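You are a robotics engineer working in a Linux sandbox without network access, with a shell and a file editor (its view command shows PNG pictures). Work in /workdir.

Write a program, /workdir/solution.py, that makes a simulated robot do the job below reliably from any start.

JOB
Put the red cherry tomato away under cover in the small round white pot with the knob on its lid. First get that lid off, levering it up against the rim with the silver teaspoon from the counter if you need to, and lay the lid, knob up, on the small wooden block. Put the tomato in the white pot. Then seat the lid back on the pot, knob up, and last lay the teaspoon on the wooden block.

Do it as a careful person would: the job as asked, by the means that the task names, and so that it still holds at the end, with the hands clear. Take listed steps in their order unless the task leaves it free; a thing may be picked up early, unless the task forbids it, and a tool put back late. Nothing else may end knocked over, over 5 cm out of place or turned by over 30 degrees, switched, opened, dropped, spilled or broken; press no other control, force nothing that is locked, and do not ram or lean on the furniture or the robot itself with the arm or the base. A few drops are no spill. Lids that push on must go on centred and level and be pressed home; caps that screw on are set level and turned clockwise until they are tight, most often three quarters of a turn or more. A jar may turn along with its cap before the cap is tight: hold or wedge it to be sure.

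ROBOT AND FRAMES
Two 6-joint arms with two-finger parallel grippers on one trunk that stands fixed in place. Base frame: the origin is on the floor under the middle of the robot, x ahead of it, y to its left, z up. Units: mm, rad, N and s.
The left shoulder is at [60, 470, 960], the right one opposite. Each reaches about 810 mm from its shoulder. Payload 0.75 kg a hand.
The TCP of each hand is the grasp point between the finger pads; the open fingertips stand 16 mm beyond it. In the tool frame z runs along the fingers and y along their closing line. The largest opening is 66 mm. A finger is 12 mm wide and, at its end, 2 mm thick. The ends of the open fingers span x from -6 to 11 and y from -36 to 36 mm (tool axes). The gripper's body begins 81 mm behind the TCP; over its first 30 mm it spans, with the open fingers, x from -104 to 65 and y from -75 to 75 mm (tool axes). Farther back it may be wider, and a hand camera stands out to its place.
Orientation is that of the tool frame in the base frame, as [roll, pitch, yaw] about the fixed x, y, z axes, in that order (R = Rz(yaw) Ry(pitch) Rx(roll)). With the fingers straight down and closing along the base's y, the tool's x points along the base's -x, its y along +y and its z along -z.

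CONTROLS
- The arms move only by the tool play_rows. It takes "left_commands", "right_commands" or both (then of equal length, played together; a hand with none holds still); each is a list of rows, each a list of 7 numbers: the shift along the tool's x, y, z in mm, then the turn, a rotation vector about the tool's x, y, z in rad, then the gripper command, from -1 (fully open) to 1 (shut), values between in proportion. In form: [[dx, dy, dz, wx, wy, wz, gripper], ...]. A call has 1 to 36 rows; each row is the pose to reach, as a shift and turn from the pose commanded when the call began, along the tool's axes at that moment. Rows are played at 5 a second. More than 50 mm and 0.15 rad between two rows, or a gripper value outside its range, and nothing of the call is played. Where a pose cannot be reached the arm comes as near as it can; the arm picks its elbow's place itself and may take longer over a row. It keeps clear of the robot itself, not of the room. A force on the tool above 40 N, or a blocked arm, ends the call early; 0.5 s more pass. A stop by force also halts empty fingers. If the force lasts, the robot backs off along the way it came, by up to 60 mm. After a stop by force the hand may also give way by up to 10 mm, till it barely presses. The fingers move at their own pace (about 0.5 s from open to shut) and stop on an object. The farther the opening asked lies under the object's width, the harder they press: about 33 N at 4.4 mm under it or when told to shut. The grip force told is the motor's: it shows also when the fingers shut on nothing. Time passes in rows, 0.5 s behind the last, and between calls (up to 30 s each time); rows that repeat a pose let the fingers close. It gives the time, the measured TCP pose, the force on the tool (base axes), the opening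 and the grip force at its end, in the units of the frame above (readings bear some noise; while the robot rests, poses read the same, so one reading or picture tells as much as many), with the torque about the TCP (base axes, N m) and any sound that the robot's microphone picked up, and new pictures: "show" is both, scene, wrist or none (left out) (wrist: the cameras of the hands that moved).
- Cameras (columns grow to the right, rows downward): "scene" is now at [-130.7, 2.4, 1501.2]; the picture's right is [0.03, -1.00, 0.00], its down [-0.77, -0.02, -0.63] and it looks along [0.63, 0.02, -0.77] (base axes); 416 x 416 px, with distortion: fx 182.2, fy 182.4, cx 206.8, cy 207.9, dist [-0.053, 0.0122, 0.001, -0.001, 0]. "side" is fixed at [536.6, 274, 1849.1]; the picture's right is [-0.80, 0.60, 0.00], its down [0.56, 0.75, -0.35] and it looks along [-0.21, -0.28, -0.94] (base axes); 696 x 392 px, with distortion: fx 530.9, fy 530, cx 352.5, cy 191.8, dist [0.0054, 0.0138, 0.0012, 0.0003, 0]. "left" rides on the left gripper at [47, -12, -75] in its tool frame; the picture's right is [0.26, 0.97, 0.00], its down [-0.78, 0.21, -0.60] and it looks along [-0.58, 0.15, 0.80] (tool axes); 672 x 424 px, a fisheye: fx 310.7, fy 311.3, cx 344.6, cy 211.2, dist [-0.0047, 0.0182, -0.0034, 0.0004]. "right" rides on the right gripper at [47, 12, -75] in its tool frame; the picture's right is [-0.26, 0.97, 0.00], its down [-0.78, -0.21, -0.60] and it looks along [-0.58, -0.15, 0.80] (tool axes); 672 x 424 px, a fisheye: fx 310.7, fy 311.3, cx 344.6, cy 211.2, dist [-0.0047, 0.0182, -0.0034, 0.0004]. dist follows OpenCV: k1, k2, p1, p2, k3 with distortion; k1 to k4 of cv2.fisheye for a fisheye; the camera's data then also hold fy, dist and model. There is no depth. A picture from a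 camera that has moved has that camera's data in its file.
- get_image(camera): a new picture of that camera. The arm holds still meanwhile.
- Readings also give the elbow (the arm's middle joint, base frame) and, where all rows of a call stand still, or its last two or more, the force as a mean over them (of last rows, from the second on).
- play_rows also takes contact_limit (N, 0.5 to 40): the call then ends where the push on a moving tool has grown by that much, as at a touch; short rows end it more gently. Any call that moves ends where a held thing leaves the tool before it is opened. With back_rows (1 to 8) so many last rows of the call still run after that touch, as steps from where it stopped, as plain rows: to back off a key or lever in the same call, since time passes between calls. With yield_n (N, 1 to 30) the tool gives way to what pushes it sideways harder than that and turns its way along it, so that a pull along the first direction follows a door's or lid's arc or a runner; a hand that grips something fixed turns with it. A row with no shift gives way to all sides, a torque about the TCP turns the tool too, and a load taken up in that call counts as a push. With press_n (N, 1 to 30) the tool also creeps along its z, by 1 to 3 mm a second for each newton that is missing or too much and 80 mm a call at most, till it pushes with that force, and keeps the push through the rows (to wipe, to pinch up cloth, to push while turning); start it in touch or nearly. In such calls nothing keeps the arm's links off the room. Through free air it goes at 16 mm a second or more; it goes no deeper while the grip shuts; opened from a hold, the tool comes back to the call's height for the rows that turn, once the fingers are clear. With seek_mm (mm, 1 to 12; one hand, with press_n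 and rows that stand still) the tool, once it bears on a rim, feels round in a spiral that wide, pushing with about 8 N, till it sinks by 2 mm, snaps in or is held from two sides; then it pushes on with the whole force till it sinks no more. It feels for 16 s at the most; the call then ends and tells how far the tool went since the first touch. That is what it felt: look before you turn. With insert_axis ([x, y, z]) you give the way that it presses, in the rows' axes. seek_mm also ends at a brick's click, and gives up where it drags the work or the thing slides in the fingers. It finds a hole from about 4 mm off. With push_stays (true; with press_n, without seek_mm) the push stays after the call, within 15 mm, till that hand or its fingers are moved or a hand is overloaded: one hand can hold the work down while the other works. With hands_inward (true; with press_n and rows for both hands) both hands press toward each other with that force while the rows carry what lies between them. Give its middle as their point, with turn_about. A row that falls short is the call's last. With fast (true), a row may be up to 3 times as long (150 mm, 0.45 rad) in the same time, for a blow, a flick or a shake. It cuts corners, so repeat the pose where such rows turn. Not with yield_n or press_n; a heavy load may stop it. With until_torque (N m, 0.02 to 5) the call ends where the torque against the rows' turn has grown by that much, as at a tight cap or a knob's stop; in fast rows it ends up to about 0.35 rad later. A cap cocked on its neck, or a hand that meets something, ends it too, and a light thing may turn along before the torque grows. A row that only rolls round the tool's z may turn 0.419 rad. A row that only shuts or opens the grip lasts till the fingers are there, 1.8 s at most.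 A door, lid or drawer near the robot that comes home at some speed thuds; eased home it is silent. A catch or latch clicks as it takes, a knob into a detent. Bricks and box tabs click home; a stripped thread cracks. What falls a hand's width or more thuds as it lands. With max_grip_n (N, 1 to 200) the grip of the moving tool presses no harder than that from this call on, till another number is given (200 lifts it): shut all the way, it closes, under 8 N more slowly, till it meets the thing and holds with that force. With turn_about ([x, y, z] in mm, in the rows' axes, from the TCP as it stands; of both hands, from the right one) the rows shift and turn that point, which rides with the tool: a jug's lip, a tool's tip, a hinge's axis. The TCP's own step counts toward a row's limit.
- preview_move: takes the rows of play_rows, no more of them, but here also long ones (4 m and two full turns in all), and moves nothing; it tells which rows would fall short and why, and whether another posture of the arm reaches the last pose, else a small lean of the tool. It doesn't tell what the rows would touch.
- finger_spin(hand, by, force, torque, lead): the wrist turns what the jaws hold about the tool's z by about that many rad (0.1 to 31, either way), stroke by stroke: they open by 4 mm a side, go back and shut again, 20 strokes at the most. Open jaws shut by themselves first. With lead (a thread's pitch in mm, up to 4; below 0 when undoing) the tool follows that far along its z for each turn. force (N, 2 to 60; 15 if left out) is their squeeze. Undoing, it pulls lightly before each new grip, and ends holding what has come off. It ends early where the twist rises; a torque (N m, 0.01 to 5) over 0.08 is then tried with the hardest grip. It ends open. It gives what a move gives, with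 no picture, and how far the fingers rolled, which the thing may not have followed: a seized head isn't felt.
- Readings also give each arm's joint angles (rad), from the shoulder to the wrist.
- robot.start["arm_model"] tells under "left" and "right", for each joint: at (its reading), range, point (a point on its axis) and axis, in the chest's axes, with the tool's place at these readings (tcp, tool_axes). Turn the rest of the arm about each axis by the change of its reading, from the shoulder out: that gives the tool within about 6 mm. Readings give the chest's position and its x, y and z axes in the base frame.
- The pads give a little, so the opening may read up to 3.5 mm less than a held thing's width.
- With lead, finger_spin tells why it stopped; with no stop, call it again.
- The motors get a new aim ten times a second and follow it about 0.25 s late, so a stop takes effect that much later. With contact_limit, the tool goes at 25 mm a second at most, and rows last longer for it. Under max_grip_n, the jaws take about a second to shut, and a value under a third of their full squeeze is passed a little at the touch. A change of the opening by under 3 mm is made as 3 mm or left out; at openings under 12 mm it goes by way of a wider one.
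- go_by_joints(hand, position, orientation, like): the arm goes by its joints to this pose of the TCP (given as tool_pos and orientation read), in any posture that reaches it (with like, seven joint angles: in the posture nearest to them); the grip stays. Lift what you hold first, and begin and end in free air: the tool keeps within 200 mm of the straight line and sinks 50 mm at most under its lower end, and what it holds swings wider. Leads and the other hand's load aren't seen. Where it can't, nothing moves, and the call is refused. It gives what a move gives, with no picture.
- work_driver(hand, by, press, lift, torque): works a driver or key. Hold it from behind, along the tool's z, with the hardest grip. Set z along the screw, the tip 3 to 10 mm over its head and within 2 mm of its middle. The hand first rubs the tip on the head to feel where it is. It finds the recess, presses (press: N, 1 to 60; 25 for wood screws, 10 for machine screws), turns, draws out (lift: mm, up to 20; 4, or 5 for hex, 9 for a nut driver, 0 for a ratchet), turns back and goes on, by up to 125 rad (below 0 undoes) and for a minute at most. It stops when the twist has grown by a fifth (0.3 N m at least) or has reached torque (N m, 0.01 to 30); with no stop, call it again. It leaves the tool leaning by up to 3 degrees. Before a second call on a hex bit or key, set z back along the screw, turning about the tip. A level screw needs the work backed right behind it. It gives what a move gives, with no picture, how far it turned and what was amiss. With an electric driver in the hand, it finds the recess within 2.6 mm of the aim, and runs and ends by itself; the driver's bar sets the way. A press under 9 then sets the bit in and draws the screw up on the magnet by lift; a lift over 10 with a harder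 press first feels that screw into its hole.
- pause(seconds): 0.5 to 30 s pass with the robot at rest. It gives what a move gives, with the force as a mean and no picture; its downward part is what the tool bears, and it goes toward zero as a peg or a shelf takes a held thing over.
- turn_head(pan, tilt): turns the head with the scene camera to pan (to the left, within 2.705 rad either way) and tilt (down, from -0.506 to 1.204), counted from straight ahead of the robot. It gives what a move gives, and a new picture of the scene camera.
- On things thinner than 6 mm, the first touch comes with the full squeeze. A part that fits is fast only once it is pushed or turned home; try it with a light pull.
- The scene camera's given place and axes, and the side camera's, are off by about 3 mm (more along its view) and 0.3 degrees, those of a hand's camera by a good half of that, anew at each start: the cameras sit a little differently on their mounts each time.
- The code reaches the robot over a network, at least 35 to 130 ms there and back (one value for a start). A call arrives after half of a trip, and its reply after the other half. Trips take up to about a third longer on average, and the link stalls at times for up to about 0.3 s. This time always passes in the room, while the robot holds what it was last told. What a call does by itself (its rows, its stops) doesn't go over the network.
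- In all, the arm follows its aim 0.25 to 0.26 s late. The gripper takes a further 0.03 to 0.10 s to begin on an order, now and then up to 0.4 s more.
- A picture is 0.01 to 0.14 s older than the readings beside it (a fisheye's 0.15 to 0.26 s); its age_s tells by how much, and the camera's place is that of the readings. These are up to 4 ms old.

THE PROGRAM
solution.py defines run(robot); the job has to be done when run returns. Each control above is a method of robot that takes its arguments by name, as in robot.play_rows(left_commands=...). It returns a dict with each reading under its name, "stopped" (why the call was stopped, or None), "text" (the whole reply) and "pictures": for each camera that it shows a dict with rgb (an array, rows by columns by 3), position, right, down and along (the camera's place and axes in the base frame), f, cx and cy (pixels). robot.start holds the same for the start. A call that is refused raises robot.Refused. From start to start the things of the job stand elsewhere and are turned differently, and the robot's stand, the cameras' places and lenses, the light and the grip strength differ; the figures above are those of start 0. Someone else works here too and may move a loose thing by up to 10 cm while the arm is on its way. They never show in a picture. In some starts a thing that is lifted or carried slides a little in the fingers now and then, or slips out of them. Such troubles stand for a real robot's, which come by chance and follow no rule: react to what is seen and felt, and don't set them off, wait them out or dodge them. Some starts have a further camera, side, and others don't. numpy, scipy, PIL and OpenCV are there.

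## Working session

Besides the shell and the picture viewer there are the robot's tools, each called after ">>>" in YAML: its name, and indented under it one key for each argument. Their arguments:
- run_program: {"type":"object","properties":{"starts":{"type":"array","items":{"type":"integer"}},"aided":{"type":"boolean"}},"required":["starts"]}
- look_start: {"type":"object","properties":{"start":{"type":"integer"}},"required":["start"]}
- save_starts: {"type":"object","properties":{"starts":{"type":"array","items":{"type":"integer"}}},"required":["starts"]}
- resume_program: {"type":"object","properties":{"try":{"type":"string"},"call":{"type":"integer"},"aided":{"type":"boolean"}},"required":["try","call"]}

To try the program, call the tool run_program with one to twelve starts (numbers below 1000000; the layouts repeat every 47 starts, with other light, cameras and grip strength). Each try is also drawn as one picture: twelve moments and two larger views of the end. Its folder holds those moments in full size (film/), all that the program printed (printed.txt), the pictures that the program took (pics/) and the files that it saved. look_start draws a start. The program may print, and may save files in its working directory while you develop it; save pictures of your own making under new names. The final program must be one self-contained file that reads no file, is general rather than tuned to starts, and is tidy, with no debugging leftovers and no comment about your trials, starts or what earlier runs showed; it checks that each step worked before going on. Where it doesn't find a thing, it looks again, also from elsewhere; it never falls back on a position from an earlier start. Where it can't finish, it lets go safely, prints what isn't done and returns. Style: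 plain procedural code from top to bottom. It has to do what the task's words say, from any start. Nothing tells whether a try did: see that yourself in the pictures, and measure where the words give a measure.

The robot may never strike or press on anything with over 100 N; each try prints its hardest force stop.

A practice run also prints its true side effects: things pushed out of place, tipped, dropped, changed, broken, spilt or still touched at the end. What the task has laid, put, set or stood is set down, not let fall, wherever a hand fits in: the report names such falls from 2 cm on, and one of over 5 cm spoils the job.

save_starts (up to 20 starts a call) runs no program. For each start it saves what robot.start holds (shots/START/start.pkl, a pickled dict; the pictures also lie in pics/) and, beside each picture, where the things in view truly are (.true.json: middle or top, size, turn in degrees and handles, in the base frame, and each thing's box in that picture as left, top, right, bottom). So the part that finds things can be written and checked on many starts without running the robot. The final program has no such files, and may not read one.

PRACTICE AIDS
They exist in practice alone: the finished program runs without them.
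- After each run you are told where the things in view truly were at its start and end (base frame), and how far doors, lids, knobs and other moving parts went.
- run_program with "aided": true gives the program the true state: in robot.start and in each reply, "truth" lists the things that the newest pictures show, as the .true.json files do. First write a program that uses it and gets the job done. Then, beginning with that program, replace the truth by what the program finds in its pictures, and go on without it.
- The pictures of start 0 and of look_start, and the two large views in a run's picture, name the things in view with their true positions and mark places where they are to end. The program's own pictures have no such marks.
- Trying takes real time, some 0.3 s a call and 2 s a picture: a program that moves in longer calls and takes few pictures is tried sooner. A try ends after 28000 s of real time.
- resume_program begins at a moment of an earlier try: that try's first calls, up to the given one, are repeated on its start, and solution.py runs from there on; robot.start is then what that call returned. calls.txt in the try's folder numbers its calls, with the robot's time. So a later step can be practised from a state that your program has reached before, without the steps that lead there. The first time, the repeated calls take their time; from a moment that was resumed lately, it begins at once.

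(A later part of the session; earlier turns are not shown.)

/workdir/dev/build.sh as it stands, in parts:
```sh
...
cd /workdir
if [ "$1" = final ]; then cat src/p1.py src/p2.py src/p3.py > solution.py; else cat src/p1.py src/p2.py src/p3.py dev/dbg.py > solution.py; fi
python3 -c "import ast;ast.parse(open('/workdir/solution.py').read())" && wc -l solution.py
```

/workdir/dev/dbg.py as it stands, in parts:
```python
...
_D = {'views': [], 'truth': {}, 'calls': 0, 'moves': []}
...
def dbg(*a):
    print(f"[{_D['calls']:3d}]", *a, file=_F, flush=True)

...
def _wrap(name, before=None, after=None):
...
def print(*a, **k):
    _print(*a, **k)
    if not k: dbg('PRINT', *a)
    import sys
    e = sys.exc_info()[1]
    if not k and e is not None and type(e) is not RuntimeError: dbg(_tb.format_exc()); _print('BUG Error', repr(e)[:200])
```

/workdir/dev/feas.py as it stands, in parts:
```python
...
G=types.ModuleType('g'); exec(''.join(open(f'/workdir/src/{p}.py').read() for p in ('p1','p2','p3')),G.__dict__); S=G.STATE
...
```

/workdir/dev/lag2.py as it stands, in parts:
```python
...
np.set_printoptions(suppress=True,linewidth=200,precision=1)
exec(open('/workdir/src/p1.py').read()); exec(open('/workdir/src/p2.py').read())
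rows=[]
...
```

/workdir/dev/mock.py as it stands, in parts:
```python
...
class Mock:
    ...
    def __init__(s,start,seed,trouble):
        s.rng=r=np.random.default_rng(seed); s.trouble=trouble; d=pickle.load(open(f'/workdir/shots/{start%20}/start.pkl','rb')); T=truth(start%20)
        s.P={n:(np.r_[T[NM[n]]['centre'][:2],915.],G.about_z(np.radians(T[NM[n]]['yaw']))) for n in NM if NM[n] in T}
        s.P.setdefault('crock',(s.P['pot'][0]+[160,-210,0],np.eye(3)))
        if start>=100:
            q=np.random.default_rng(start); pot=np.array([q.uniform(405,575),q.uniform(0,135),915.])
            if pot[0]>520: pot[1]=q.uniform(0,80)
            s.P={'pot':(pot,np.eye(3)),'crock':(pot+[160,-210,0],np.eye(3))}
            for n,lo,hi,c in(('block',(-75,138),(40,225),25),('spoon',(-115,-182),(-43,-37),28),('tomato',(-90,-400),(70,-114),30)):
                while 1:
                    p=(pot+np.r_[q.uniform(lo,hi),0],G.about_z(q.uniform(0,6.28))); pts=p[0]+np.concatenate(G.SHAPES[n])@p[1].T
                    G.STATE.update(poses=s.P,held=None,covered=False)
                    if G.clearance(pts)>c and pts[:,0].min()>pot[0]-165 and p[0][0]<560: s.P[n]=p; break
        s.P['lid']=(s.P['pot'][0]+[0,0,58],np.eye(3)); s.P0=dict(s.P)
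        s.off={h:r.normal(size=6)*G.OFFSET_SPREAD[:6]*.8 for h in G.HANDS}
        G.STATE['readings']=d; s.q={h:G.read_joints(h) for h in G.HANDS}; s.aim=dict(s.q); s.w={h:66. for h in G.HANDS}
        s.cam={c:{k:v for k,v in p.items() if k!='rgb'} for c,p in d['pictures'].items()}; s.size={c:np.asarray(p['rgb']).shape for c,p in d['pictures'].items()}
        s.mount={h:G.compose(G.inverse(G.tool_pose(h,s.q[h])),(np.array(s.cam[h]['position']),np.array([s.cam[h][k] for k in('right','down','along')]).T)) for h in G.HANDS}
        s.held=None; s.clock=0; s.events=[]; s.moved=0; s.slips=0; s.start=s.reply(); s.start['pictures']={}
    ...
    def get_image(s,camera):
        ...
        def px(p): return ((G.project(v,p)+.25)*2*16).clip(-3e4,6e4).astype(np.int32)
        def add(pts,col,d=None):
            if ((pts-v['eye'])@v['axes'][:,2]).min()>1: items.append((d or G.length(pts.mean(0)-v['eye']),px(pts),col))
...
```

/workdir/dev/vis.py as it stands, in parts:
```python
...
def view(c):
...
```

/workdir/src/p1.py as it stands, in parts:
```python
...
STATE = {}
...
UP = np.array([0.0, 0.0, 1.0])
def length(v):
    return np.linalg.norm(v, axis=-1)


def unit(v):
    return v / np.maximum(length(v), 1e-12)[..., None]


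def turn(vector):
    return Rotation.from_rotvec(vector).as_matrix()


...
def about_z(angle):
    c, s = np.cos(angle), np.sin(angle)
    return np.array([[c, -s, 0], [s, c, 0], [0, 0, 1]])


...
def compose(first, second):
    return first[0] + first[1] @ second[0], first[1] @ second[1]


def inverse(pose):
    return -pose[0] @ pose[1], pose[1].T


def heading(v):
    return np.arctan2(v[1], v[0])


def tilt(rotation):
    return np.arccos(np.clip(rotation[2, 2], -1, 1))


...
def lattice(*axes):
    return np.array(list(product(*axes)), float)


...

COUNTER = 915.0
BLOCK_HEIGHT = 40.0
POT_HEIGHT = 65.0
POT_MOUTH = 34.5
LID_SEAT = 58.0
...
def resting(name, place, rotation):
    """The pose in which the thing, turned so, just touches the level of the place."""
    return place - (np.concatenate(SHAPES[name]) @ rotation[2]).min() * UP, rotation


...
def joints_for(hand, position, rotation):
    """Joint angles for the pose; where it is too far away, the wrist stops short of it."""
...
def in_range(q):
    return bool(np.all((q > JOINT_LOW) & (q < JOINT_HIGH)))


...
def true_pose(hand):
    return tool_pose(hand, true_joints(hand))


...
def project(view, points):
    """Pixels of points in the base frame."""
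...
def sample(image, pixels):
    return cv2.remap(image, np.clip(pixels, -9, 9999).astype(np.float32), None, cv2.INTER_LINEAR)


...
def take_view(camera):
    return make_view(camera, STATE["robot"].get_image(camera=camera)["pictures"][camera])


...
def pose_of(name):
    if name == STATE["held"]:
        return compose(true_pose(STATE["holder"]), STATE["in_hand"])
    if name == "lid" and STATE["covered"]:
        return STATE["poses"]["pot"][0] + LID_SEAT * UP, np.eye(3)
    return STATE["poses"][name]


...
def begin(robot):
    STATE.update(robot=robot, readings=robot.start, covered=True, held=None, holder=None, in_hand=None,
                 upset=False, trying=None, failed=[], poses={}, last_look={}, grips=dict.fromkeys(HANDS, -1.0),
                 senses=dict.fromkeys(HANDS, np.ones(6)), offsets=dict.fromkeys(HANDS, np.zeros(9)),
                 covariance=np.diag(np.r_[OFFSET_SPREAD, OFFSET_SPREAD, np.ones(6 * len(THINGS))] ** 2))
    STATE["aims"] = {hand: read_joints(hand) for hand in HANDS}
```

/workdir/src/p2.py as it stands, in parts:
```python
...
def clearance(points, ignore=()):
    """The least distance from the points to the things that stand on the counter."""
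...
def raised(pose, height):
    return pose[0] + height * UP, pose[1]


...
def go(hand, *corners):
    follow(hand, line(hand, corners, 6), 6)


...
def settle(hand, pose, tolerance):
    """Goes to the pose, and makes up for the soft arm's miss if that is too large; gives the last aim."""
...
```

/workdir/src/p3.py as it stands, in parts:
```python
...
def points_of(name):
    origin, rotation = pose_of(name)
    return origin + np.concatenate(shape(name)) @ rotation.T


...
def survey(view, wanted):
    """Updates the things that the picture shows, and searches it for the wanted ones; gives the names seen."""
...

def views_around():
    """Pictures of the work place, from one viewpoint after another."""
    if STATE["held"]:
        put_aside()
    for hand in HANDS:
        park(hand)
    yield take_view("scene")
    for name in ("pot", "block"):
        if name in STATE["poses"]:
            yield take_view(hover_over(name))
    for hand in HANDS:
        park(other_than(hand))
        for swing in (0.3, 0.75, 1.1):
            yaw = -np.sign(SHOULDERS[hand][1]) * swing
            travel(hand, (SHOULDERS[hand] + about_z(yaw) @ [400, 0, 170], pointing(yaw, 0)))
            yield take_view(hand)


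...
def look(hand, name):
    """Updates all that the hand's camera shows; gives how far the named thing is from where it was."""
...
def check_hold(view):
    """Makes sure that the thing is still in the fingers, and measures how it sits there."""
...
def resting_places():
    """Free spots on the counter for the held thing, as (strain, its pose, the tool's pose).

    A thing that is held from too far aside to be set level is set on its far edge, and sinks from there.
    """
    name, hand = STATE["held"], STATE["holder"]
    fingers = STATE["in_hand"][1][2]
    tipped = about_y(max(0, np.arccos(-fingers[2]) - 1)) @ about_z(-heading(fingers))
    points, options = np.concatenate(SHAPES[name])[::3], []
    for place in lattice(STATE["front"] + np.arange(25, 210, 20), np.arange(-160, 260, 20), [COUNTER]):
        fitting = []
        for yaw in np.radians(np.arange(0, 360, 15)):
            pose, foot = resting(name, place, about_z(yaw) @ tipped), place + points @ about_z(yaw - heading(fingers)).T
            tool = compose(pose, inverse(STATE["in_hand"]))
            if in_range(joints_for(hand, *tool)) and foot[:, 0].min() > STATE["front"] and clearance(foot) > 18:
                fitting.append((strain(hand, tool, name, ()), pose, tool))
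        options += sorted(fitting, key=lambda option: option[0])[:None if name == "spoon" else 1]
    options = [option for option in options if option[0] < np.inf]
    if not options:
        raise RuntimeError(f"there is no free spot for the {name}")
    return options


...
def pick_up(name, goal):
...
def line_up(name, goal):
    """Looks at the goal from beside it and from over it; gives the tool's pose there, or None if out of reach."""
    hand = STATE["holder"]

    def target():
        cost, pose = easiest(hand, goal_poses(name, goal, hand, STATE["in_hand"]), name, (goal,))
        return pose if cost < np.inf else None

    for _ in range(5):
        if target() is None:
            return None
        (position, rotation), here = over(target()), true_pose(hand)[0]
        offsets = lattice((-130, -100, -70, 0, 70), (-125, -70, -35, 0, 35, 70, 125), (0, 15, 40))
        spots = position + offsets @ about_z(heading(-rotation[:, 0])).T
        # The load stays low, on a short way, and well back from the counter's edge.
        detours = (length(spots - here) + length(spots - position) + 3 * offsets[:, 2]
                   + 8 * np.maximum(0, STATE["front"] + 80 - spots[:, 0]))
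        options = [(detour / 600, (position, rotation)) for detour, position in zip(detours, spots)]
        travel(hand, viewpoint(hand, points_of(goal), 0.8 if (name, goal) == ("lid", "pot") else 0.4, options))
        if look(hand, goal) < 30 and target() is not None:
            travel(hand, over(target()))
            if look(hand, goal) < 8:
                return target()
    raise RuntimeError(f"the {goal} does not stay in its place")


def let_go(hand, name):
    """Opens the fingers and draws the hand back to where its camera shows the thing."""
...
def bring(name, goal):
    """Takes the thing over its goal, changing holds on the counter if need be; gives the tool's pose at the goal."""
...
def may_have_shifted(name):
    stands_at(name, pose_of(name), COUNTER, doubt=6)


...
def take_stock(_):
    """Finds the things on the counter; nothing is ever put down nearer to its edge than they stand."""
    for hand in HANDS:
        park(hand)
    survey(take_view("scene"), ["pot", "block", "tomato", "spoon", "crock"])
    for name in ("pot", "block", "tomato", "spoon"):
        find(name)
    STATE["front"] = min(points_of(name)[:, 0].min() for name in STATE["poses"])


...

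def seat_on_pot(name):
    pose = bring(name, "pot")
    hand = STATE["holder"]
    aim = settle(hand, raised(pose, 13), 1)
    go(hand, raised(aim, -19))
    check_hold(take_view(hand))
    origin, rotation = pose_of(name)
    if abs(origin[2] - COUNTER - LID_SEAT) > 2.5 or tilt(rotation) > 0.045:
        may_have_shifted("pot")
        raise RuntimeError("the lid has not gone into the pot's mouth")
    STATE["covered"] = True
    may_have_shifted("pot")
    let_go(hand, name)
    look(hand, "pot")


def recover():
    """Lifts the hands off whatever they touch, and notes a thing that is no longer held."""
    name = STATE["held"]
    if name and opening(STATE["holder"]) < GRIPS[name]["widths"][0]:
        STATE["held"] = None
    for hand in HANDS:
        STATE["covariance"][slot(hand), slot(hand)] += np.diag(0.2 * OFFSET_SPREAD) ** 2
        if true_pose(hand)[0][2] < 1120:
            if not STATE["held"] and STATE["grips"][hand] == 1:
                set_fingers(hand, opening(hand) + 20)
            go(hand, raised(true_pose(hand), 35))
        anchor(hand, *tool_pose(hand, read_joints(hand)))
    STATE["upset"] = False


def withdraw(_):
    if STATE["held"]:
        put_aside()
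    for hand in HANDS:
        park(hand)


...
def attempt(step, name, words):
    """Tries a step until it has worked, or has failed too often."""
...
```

View /tmp/s.png

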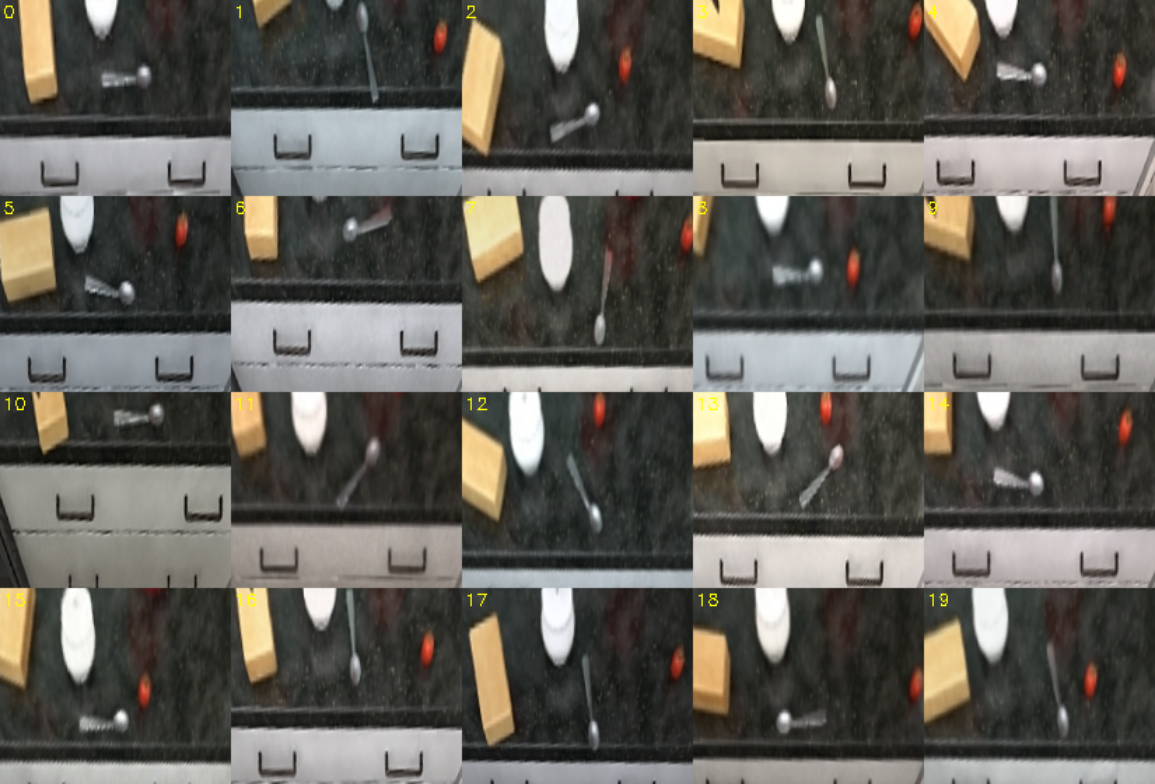

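```bash
cd /workdir; python3 - <<'E'
s=open('src/p1.py').read()
s=s.replace('''COUNTER = 915.0
''','''COUNTER = 915.0
COUNTER_THICKNESS = 36.0
''')
open('src/p1.py','w').write(s)
s=open('src/p3.py').read()
s=s.replace('''def views_around():''','''def front_edge(view):
    """How far ahead the dark counter begins, as it shows against the light drawers under it."""
    ahead = pose_of("pot")[0][0] - np.arange(50, 280, 2)
    strip = lattice(ahead, np.arange(-300, 300, 4), [COUNTER - COUNTER_THICKNESS]).reshape(len(ahead), -1, 3)
    grey = sample(view["colour"], project(view, strip)).mean(2)
    return ahead[np.median(grey[4:] - grey[:-4], 1).argmax() + 2]


def views_around():''')
s=s.replace('''    """Finds the things on the counter; nothing is ever put down nearer to its edge than they stand."""
''','''    """Finds the things on the counter, and the counter's front edge."""
''')
s=s.replace('''    survey(take_view("scene"), ["pot", "block", "tomato", "spoon", "crock"])
''','''    view = take_view("scene")
    survey(view, ["pot", "block", "tomato", "spoon", "crock"])
''')
s=s.replace('''    STATE["front"] = min(points_of(name)[:, 0].min() for name in STATE["poses"])
''','''    STATE["front"] = front_edge(view)
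''')
s=s.replace('''    for place in lattice(STATE["front"] + np.arange(25, 210, 20), np.arange(-160, 260, 20), [COUNTER]):
        fitting = []
        for yaw in np.radians(np.arange(0, 360, 15)):
            pose, foot = resting(name, place, about_z(yaw) @ tipped), place + points @ about_z(yaw - heading(fingers)).T
            tool = compose(pose, inverse(STATE["in_hand"]))
            if in_range(joints_for(hand, *tool)) and foot[:, 0].min() > STATE["front"] and clearance(foot) > 18:
''','''    for place in lattice(STATE["front"] + np.arange(40, 230, 20), np.arange(-160, 260, 20), [COUNTER]):
        fitting = []
        for yaw in np.radians(np.arange(0, 360, 15)):
            pose = resting(name, place, about_z(yaw) @ tipped)
            foot = place + points @ about_z(yaw - heading(fingers)).T
            tool = compose(pose, inverse(STATE["in_hand"]))
            if in_range(joints_for(hand, *tool)) and min(foot[:, 0].min() - STATE["front"], clearance(foot)) > 18:
''')
s=s.replace('STATE["front"] + 80 - spots','STATE["front"] + 95 - spots')
a=s.index('def seat_on_pot'); b=s.index('def recover')
s=s[:a]+'''def lid_in_mouth():
    """True if the held lid has come down level, and as far as its seat."""
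    check_hold(take_view(STATE["holder"]))
    origin, rotation = pose_of("lid")
    return abs(origin[2] - COUNTER - LID_SEAT) < 2.5 and tilt(rotation) < 0.045


def hook_lid_in():
    """Dips the lid's near edge into the pot's mouth, draws it up to the wall there, and levels it."""
    hand, (_, rotation) = STATE["holder"], pose_of("lid")
    near = unit(true_pose(hand)[1][:, 0] * [1, 1, 0])
    seat, level = pose_of("pot")[0] + LID_SEAT * UP, about_z(heading(rotation[:, 0]))

    def holding(nearer, height, dip):
        lid = seat + nearer * near + height * UP, turn(dip * np.cross(UP, near)) @ level
        return compose(lid, inverse(STATE["in_hand"]))

    go(hand, raised(true_pose(hand), 12), holding(-7, 20, 0.15))
    go(hand, holding(-7, -1, 0.15))
    go(hand, holding(7, -2, 0.15))
    go(hand, holding(5, -6, 0))


def seat_on_pot(name):
    pose = bring(name, "pot")
    hand = STATE["holder"]
    go(hand, raised(settle(hand, raised(pose, 13), 1), -19))
    if not lid_in_mouth():
        hook_lid_in()
    may_have_shifted("pot")
    if not lid_in_mouth():
        raise RuntimeError("the lid has not gone into the pot's mouth")
    STATE["covered"] = True
    let_go(hand, name)
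    look(hand, "pot")


'''+s[b:]
open('src/p3.py','w').write(s)
s=open('dev/mock.py').read()
s=s.replace("        def add(pts,col,d=None):","        if camera=='scene': cv2.fillConvexPoly(im,cv2.convexHull(px(G.lattice((150,s.front),np.arange(-400,400,50),[879]))),(170,170,170),cv2.LINE_AA,4)\n        def add(pts,col,d=None):")
s=s.replace("s.P0=dict(s.P)","s.P0=dict(s.P); s.front=min(s.P['pot'][0][0]-115,s.P['spoon'][0][0]-28,s.P['tomato'][0][0]-30)")
open('dev/mock.py','w').write(s)
E
cat > dev/seat.py <<'E'


# ======================================================== development: seat the lid many times, aiming off on purpose
_E = {'off': np.zeros(3)}
_line_up = line_up
def line_up(name, goal):
    pose = _line_up(name, goal)
    if pose is None: return None
    STATE['poses']['pot'] = (STATE['poses']['pot'][0] + _E['off'], STATE['poses']['pot'][1])
    return pose[0] + _E['off'], pose[1]
_wrap('hook_lid_in', before=lambda: (dbg('HOOK'), _E.update(hook=1)))
def _run(robot):
    begin(robot); take_stock(None); rng = np.random.default_rng(int(np.asarray(robot.start['pictures']['scene']['rgb']).sum()))
    a0 = rng.uniform(0, 6.28); out = []
    for k in range(6):
        _E.update(off=about_z(a0 + k * np.pi / 3) @ [rng.uniform(3, 5.5), 0, 0], hook=0); p0 = np.array(_D['truth']['sugar bowl']['centre'])
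        try:
            pick_up('lid', 'pot'); seat_on_pot('lid'); r = 'ok'
        except RuntimeError as e:
            r = str(e)[-20:]; recover(); _E['off'] = np.zeros(3)
            if not attempt(seat_on_pot, 'lid', 'x'): break
        T = _D['truth']; out.append(f"{'H' if _E['hook'] else '-'}{r} z{T['sugar bowl lid']['centre'][2]:.0f} d{length(np.array(T['sugar bowl']['centre']) - p0):.0f}")
        dbg('RESULT', out[-1], _E['off'].round(1))
    print(out); withdraw(None)
E
grep -n front dev/feas.py; cat src/p1.py src/p2.py src/p3.py dev/dbg.py dev/seat.py > solution.py; timeout 200 python3 dev/mock.py 1,10
```

```text
14:    S['front']=min(pts(n,p)[:,0].min() for n,p in P.items())
43:            if p is None: print(k,name,goal,'pot',S['poses']['pot'][0][:2],'block',S['poses']['block'][0][:2],'front',round(S['front']),log[:3],log[-1],flush=True); break
1 
10 FAIL {'lid': 973.0, 'tomato': 923.0, 'spoon': 915.0} 808s real 98 []  ['no hand can bring the spoon to the block', 'no hand can bring the spoon to the block', 'no hand can bring the spoon to the block', 'no hand can bring the spoon to the block', 'no hand can bring the spoon to the block', 'no hand can bring the spoon to the block', 'laying the teaspoon on the block']
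```

>>> run_program:
  starts: [104,95,15,0]
  aided: true

```text
start 104: the program ran to its end; ended at 305 s after 181 calls; force stops 0; side effects: none; picture: runs/015_start104/film.png
truly, at the start (base frame, mm): sugar bowl lid middle [571.0, 0.0, 991.0], turned -90.0 degrees; spoon rest block middle [506.0, 187.0, 935.0], turned -162.0 degrees; cherry tomato middle [542.0, -114.0, 929.0], turned 112.0 degrees; sugar bowl middle [571.0, 0.0, 947.0], turned -90.0 degrees; teaspoon middle [481.0, -70.0, 918.0], turned -90.0 degrees
truly, at the end (base frame, mm): sugar bowl lid middle [540.0, 28.0, 991.0], turned -90.0 degrees; spoon rest block middle [506.0, 187.0, 935.0], turned -162.0 degrees; cherry tomato middle [542.0, -114.0, 929.0], turned 112.0 degrees; sugar bowl middle [542.0, 28.0, 947.0], turned -90.0 degrees; teaspoon middle [481.0, -70.0, 918.0], turned -90.0 degrees; front right burner knob middle [378.0, 470.0, 855.0], turned to 0.0 degrees (shut 0.0, open 180.0); back right burner knob middle [378.0, 570.0, 855.0], turned to 0.0 degrees (shut 0.0, open 180.0)
truly, parts that move: front right burner knob turns from 0 (shut) to 180 (open) degrees: 0 at the start, 0 to 0 on the way, 0 at the end; back right burner knob turns from 0 (shut) to 180 (open) degrees: 0 at the start, 0 to 0 on the way, 0 at the end; wide chest top drawer slides from 0 (shut) to 418 (open) mm: 0 at the start, 0 to 0 on the way, 0 at the end
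['Hok z991 d4', 'Hok z991 d11', 'Hok z991 d8', 'Hok z991 d5', "Hinto the pot's mouth z991 d8", 'Hok z991 d7']

start 95: the program ran to its end; ended at 400 s after 237 calls; force stops 0; side effects: sugar bowl was pushed out of place; picture: runs/015_start95/film.png
truly, at the start (base frame, mm): sugar bowl lid middle [540.0, 31.0, 991.0], turned -90.0 degrees; spoon rest block middle [544.0, 199.0, 935.0], turned 113.0 degrees; cherry tomato middle [458.0, -266.0, 929.0], turned -75.0 degrees; sugar bowl middle [540.0, 31.0, 947.0], turned -90.0 degrees; teaspoon middle [446.0, -64.0, 918.0], turned 19.0 degrees
truly, at the end (base frame, mm): sugar bowl lid middle [489.0, 78.0, 991.0], turned -77.0 degrees; spoon rest block middle [544.0, 199.0, 935.0], turned 113.0 degrees; cherry tomato middle [458.0, -266.0, 929.0], turned -75.0 degrees; sugar bowl middle [490.0, 78.0, 947.0], turned -80.0 degrees; teaspoon middle [446.0, -64.0, 918.0], turned 19.0 degrees; front right burner knob middle [328.0, 520.0, 855.0], turned to 0.0 degrees (shut 0.0, open 180.0); back right burner knob middle [328.0, 620.0, 855.0], turned to 0.0 degrees (shut 0.0, open 180.0)
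truly, parts that move: front right burner knob turns from 0 (shut) to 180 (open) degrees: 0 at the start, 0 to 0 on the way, 0 at the end; back right burner knob turns from 0 (shut) to 180 (open) degrees: 0 at the start, 0 to 0 on the way, 0 at the end; wide chest top drawer slides from 0 (shut) to 418 (open) mm: 0 at the start, 0 to 0 on the way, 0 at the end
x: the lid has not gone into the pot's mouth
["Hinto the pot's mouth z991 d23", "Hinto the pot's mouth z991 d10", 'Hok z991 d10', "Hinto the pot's mouth z991 d14", "Hinto the pot's mouth z991 d12", 'Hok z991 d3']

start 15: the program ran to its end; ended at 350 s after 217 calls; force stops 0; side effects: none; picture: runs/015_start15/film.png
truly, at the start (base frame, mm): sugar bowl lid middle [415.0, 100.0, 991.0], turned -90.0 degrees; spoon rest block middle [452.0, 280.0, 935.0], turned 168.0 degrees; cherry tomato middle [364.0, -84.0, 929.0], turned 92.0 degrees; sugar bowl middle [415.0, 100.0, 947.0], turned -90.0 degrees; teaspoon middle [325.0, 30.0, 918.0], turned -90.0 degrees
truly, at the end (base frame, mm): sugar bowl lid middle [392.0, 121.0, 991.0], turned 25.0 degrees; spoon rest block middle [452.0, 280.0, 935.0], turned 168.0 degrees; cherry tomato middle [364.0, -84.0, 929.0], turned 92.0 degrees; sugar bowl middle [393.0, 121.0, 947.0], turned -89.0 degrees; teaspoon middle [325.0, 30.0, 918.0], turned -90.0 degrees; front right burner knob middle [228.0, 570.0, 855.0], turned to 0.0 degrees (shut 0.0, open 180.0); back right burner knob middle [228.0, 670.0, 855.0], turned to 0.0 degrees (shut 0.0, open 180.0)
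truly, parts that move: front right burner knob turns from 0 (shut) to 180 (open) degrees: 0 at the start, 0 to 0 on the way, 0 at the end; back right burner knob turns from 0 (shut) to 180 (open) degrees: 0 at the start, 0 to 0 on the way, 0 at the end; wide chest top drawer slides from 0 (shut) to 418 (open) mm: 0 at the start, 0 to 0 on the way, 0 at the end
['Hok z991 d11', "Hinto the pot's mouth z991 d4", 'Hok z991 d5', "Hinto the pot's mouth z991 d4", "Hinto the pot's mouth z991 d4", "Hinto the pot's mouth z991 d3"]

start 0: the program ran to its end; ended at 330 s after 194 calls; force stops 0; side effects: none; picture: runs/015_start0/film.png
truly, at the start (base frame, mm): sugar bowl lid middle [490.0, 29.0, 991.0], turned -90.0 degrees; spoon rest block middle [441.0, 204.0, 935.0], turned 8.0 degrees; cherry tomato middle [532.0, -206.0, 929.0], turned 57.0 degrees; sugar bowl middle [490.0, 29.0, 947.0], turned -90.0 degrees; teaspoon middle [400.0, -41.0, 918.0], turned -90.0 degrees; canister lid middle [650.0, -180.0, 1042.0], turned -90.0 degrees; salt crock middle [650.0, -180.0, 974.0], turned -90.0 degrees
truly, at the end (base frame, mm): sugar bowl lid middle [463.0, 57.0, 991.0], turned -90.0 degrees; spoon rest block middle [441.0, 204.0, 935.0], turned 8.0 degrees; cherry tomato middle [532.0, -206.0, 929.0], turned 57.0 degrees; sugar bowl middle [463.0, 57.0, 947.0], turned -90.0 degrees; teaspoon middle [400.0, -41.0, 918.0], turned -90.0 degrees; front right burner knob middle [278.0, 520.0, 855.0], turned to 0.0 degrees (shut 0.0, open 180.0); back right burner knob middle [278.0, 620.0, 855.0], turned to 0.0 degrees (shut 0.0, open 180.0)
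truly, parts that move: front right burner knob turns from 0 (shut) to 180 (open) degrees: 0 at the start, 0 to 0 on the way, 0 at the end; back right burner knob turns from 0 (shut) to 180 (open) degrees: 0 at the start, 0 to 0 on the way, 0 at the end; wide chest top drawer slides from 0 (shut) to 418 (open) mm: 0 at the start, 0 to 0 on the way, 0 at the end
['Hok z991 d11', 'Hok z991 d2', "Hinto the pot's mouth z991 d8", "Hinto the pot's mouth z991 d6", 'Hok z991 d2', 'Hok z991 d11']
```

```bash
cd /workdir; for s in 95 15 0; do echo == $s; grep -h -B2 -A7 "\] HOOK" runs/015_start$s/dbg.txt | grep -v "VIEW\|^--" | sed -e 's/dq.* F/F/' -e 's/q0.*tilt/tilt/' | cut -c6-120 | head -$([ $s = 95 ] && echo 48 || echo 32); done
```

```text
== 95
    HOLD lid tilt 1.3 at [548.   34.2 980.4] err [4.7 6.5 0.4] tt1 w 18.3
 HOOK
   move left n6 to [ 545.6   37.5 1030.5] e [ 0.3  0.6 -2.6] F [ 19. -14.   1.]
   move left n4 to [ 545.6   37.5 1009.5] e [ 2.7 -0.8  9. ] F [10. -8. 14.]
   move left n4 to [ 536.1   47.8 1008.5] e [ 0.2 -0.5  8. ] F [ 16. -13.   4.]
   move left n4 to [ 541.3   42.1 1005.5] e [ 0.9 -1.1 13. ] F [-15.  13.   2.]
    HOLD lid tilt 2.0 at [545.5  37.5 980.8] err [5.  5.9 0.8] tt2 w 18.3
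 RECOVER
    HOLD lid tilt 0.7 at [538.   42.5 980.1] err [5.9 5.8 0.1] tt1 w 18.3
 HOOK
   move left n6 to [ 536.9   46.1 1031.2] e [ 0.5  0.4 -4.4] F [ 18. -16.   1.]
   move left n3 to [ 536.9   46.1 1010.2] e [ 1.6 -1.3  6.9] F [ 9. -8. 13.]
   move left n3 to [ 527.4   56.4 1009.2] e [ 0.4 -0.8  8.4] F [ 15. -15.   2.]
   move left n4 to [ 532.7   50.7 1006.1] e [ 1.6  0.1 12.5] F [-13.  12.   3.]
    HOLD lid tilt 1.0 at [537.1  47.4 980.5] err [4.9 5.6 0.4] tt1 w 18.3
 PRINT x: the lid has not gone into the pot's mouth
    HOLD lid tilt 0.4 at [534.3  55.3 980. ] err [6.2 5.2 0. ] tt1 w 18.5
 HOOK
   move left n6 to [ 531.6   57.4 1031.4] e [ 0.1 -0.3 -3.4] F [ 19. -16.   3.]
   move left n3 to [ 531.6   57.4 1010.4] e [ 0.1 -1.8  8.2] F [ 3. -2. 11.]
   move left n3 to [ 522.2   67.7 1009.4] e [ 0.2 -2.1  9. ] F [ 14. -13.   3.]
   move left n4 to [ 527.5   62.  1006.5] e [ 1.2 -1.5 12.3] F [-15.  13.   1.]
    HOLD lid tilt 2.4 at [532.2  56.7 980.1] err [5.6 5.1 0.1] tt3 w 18.3
 RECOVER
    HOLD lid tilt 1.4 at [524.8  64.9 980.4] err [5.9 5.5 0.4] tt1 w 18.5
 HOOK
   move left n6 to [ 523.8   65.3 1031.7] e [-0.7  0.3 -4.7] F [ 18. -15.   3.]
   move left n3 to [ 523.8   65.3 1010.7] e [-1.2 -0.9  6.5] F [ 14. -12.   5.]
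   move left n3 to [ 514.8   76.  1009.7] e [-0.6 -1.4  6. ] F [ 16. -14.   4.]
   move left n3 to [ 519.9   70.  1006.4] e [0.3 0.2 7.1] F [-14.  14.  -2.]
    HOLD lid tilt 0.7 at [520.7  69.9 974.5] err [4.9 5.8 0.5] tt1 w 18.3
   fingers left 48 -> 48.4 f 0.0
    HOLD lid tilt 1.0 at [513.9  73.6 980.7] err [5.1 4.4 0.7] tt1 w 18.3
 HOOK
   move left n7 to [ 516.    73.5 1031.2] e [ 0.6  0.5 -3.4] F [ 17. -16.   2.]
   move left n3 to [ 516.    73.5 1010.2] e [ 0.6 -0.8  2.2] F [ 5. -5.  8.]
   move left n3 to [ 504.4   81.4 1009.2] e [1.1 0.1 5. ] F [ 16. -13.   4.]
   move left n3 to [ 510.8   77.  1005.6] e [ 0.9 -0.7  8.2] F [-14.  13.  -1.]
    HOLD lid tilt 1.4 at [507.6  78.1 976.7] err [2.  6.2 2.7] tt3 w 18.2
 RECOVER
    HOLD lid tilt 0.5 at [505.8  76.4 980.5] err [4.9 5.6 0.5] w 18.3
 HOOK
   move left n6 to [ 505.    77.9 1036.6] e [ 0.9  0.4 -2.2] F [ 18. -15.   3.]
   move left n4 to [ 505.    77.9 1015.6] e [0.4 0.7 7.8] F [ 14. -12.   6.]
   move left n3 to [ 493.5   85.8 1014.6] e [2.4 1.  8. ] F [ 15. -13.   6.]
   move left n4 to [ 500.5   81.  1011.3] e [ 0.8 -0.  13. ] F [-14.  12.   2.]
    HOLD lid tilt 3.1 at [504.1  79.2 980.2] err [5.5 4.9 0.2] tt3 w 18.3
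 RECOVER
== 15
    HOLD lid None grip pt [ 2.1 -3.4  6.7] up [-0.086 -0.015 -0.996] tilt 1.4 at [412.1 101.1 977.8] err [-1.2 -1.6
 HOOK
   move left n6 to [ 414.6  102.2 1031.2] e [ 0.2  0.3 -0.7] F [ 18. -17.   7.]
   move left n4 to [ 414.6  102.2 1010.2] e [0.4 0.1 7.6] F [ 14. -14.   9.]
   move left n3 to [ 404.4  111.7 1009.2] e [ 1.5 -0.3  4. ] F [ 17. -16.   7.]
   move left n3 to [ 410.1  106.5 1005.4] e [-0.1  0.2  6.6] F [-16.  15.  -1.]
    HOLD lid None grip pt [ 2.1 -3.4  6.7] up [-0.086 -0.015 -0.996] tilt 0.8 at [406.9 104.7 973.6] err [-1.3 -1.1
   fingers left 48 -> 48.5 f 0.1
    HOLD lid tilt 0.1 at [400.9 105.2 981.1] err [-1.1 -0.8  1.1] w 18.6
 HOOK
   move left n6 to [ 406.2  106.6 1036.1] e [ 0.  -0.  -0.1] F [ 18. -17.   8.]
   move left n4 to [ 406.2  106.6 1015.1] e [ 0.1 -0.2  8.1] F [ 14. -14.  11.]
   move left n3 to [ 395.9  116.1 1014.1] e [ 1.3 -0.4  9.2] F [ 15. -15.  11.]
   move left n3 to [ 402.1  110.4 1010.2] e [ 3.2 -0.5 11.3] F [-10.  12.   2.]
    HOLD lid None grip pt [ 2.8 -3.2 11.5] up [-0.029  0.021 -0.999] tilt 2.0 at [402.6 108.3 978.3] err [-2.8  0.7
 RECOVER
    HOLD lid tilt 0.5 at [403.2 110.5 981.5] err [ 1.1 -3.6  1.5] tt1 w 18.6
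 HOOK
   move left n5 to [ 406.1  115.1 1034.7] e [ 0.4 -0.2 -0.3] F [ 20. -19.   8.]
   move left n4 to [ 406.1  115.1 1013.7] e [-0.2 -0.4 10.8] F [ 16. -15.  12.]
   move left n3 to [ 394.2  107.6 1012.7] e [3.7 1.5 5.2] F [12. -9. 17.]
   move left n2 to [ 401.2  112.  1008.6] e [2.6 0.3 6.8] F [-14.  14.  -2.]
    HOLD lid None grip pt [ 3.2 -2.6 10.5] up [ 0.104 -0.037 -0.994] tilt 1.2 at [402.5 107.  973.9] err [ 0.2 -4.8
   fingers left 48 -> 47.5 f 0.1
    HOLD lid tilt 0.9 at [403.1 104.4 980.8] err [-1.1 -1.4  0.8] w 18.9
 HOOK
   move left n5 to [ 406.5  103.3 1034. ] e [0.3 0.  0.3] F [ 18. -16.   7.]
   move left n4 to [ 406.5  103.3 1013. ] e [-0.3 -0.8  9.4] F [ 15. -14.  12.]
   move left n3 to [ 396.3  113.  1012. ] e [1.2 0.1 5.8] F [ 16. -14.   9.]
   move left n3 to [ 402.2  107.4 1008.1] e [-0.3 -0.7  7.6] F [-16.  16.  -1.]
    HOLD lid None grip pt [ 2.3 -1.   9.3] up [-0.002  0.007 -1.   ] tilt 1.0 at [400.1 107.  974.9] err [-0.1 -2.8
   fingers left 48 -> 47.7 f 0.2
== 0
    HOLD lid tilt 0.4 at [489.6  35.4 979.5] err [ 4.7  4.4 -0.5] w 18.4
 HOOK
   move left n7 to [ 488.2   37.3 1040.2] e [ 0.8  0.8 -3.9] F [ 19. -21.   4.]
   move left n3 to [ 488.2   37.3 1019.2] e [ 0.9 -0.3  4.4] F [ 17. -17.   6.]
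   move left n3 to [ 478.1   47.1 1018.2] e [ 1.  -1.4  5.2] F [ 18. -19.   5.]
   move left n4 to [ 484.7   40.7 1015.1] e [-0.  -0.3  5.5] F [-18.  18.  -4.]
    HOLD lid None grip pt [ 6.5 -0.  15.4] up [-0.514  0.002 -0.858] tilt 0.8 at [486.8  38.2 972.6] err [ 4.6  3.4
   fingers left 48 -> 48.3 f 0.2
    HOLD lid tilt 0.7 at [481.6  37.2 979.2] err [ 4.8  4.  -0.8] w 18.4
 HOOK
   move left n7 to [ 481.1   39.7 1031.6] e [ 0.5 -0.2 -4.7] F [ 18. -20.   4.]
   move left n3 to [ 481.1   39.7 1010.6] e [-0.1 -0.1  7.4] F [ 12. -15.   6.]
   move left n3 to [ 471.    49.5 1009.6] e [ 1.1 -1.  10.1] F [ 16. -16.   7.]
   move left n3 to [ 476.7   44.  1006.6] e [1.5 0.4 6.8] F [-8.  8.  1.]
    HOLD lid tilt 1.9 at [481.2  41.8 973.4] err [ 4.7  5.2 -0.6] tt2 w 18.4
   fingers left 48 -> 48.6 f 0.1
    HOLD lid tilt 0.5 at [484.3  33.8 979.3] err [ 4.4  2.9 -0.7] tt1 w 18.4
 HOOK
   move left n7 to [ 483.    38.5 1031.3] e [-0.3 -0.5 -4. ] F [ 17. -20.   3.]
   move left n3 to [ 483.    38.5 1010.3] e [ 1.6 -0.9  7.4] F [ 4. -4. 10.]
   move left n3 to [ 473.1   48.4 1009.3] e [ 2.  -0.3  7.3] F [ 17. -17.   6.]
   move left n4 to [ 478.6   42.8 1006.4] e [ 0.3 -0.1 11.7] F [-15.  16.   0.]
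    HOLD lid tilt 3.6 at [483.9  38.5 979.2] err [ 5.   4.2 -0.9] tt4 w 18.4
 RECOVER
    HOLD lid tilt 1.6 at [484.6  41.5 979.3] err [ 5.2  3.9 -0.7] tt2 w 18.4
 HOOK
   move left n6 to [ 482.7   42.9 1037.4] e [ 0.8  0.4 -2.8] F [ 20. -21.   7.]
   move left n4 to [ 482.7   42.9 1016.4] e [0.3 0.4 7.7] F [ 13. -15.   7.]
   move left n3 to [ 472.9   52.9 1015.4] e [ 1.2 -0.6  7.3] F [ 12. -14.   2.]
   move left n4 to [ 479.    46.7 1011.9] e [ 0.3 -0.3 11. ] F [-18.  18.  -1.]
    HOLD lid tilt 1.9 at [480.9  45.8 979.4] err [ 4.4  4.1 -0.6] tt2 w 18.4
 RECOVER
```

```bash
cd /workdir; python3 dev/sheet.py 014_start104 /tmp/a.png 3 0.72 37 38 39; V=$(grep -B3 "\] HOOK" runs/015_start0/dbg.txt | grep VIEW | head -1 | sed 's/.*VIEW \([0-9]*\).*/\1/'); python3 dev/sheet.py 015_start0 /tmp/b.png 3 0.72 $((V-2)) $((V-1)) $V;  V=$(grep -B3 "\] HOOK" runs/015_start15/dbg.txt | grep VIEW | head -1 | sed 's/.*VIEW \([0-9]*\).*/\1/'); python3 dev/sheet.py 015_start15 /tmp/c.png 3 0.72 $((V-2)) $((V-1)) $V; python3 -c "
import cv2,numpy as np
cv2.imwrite('/tmp/s.png',np.vstack([cv2.imread(f'/tmp/{x}.png') for x in 'abc']))"
```

```text
(no output)
```

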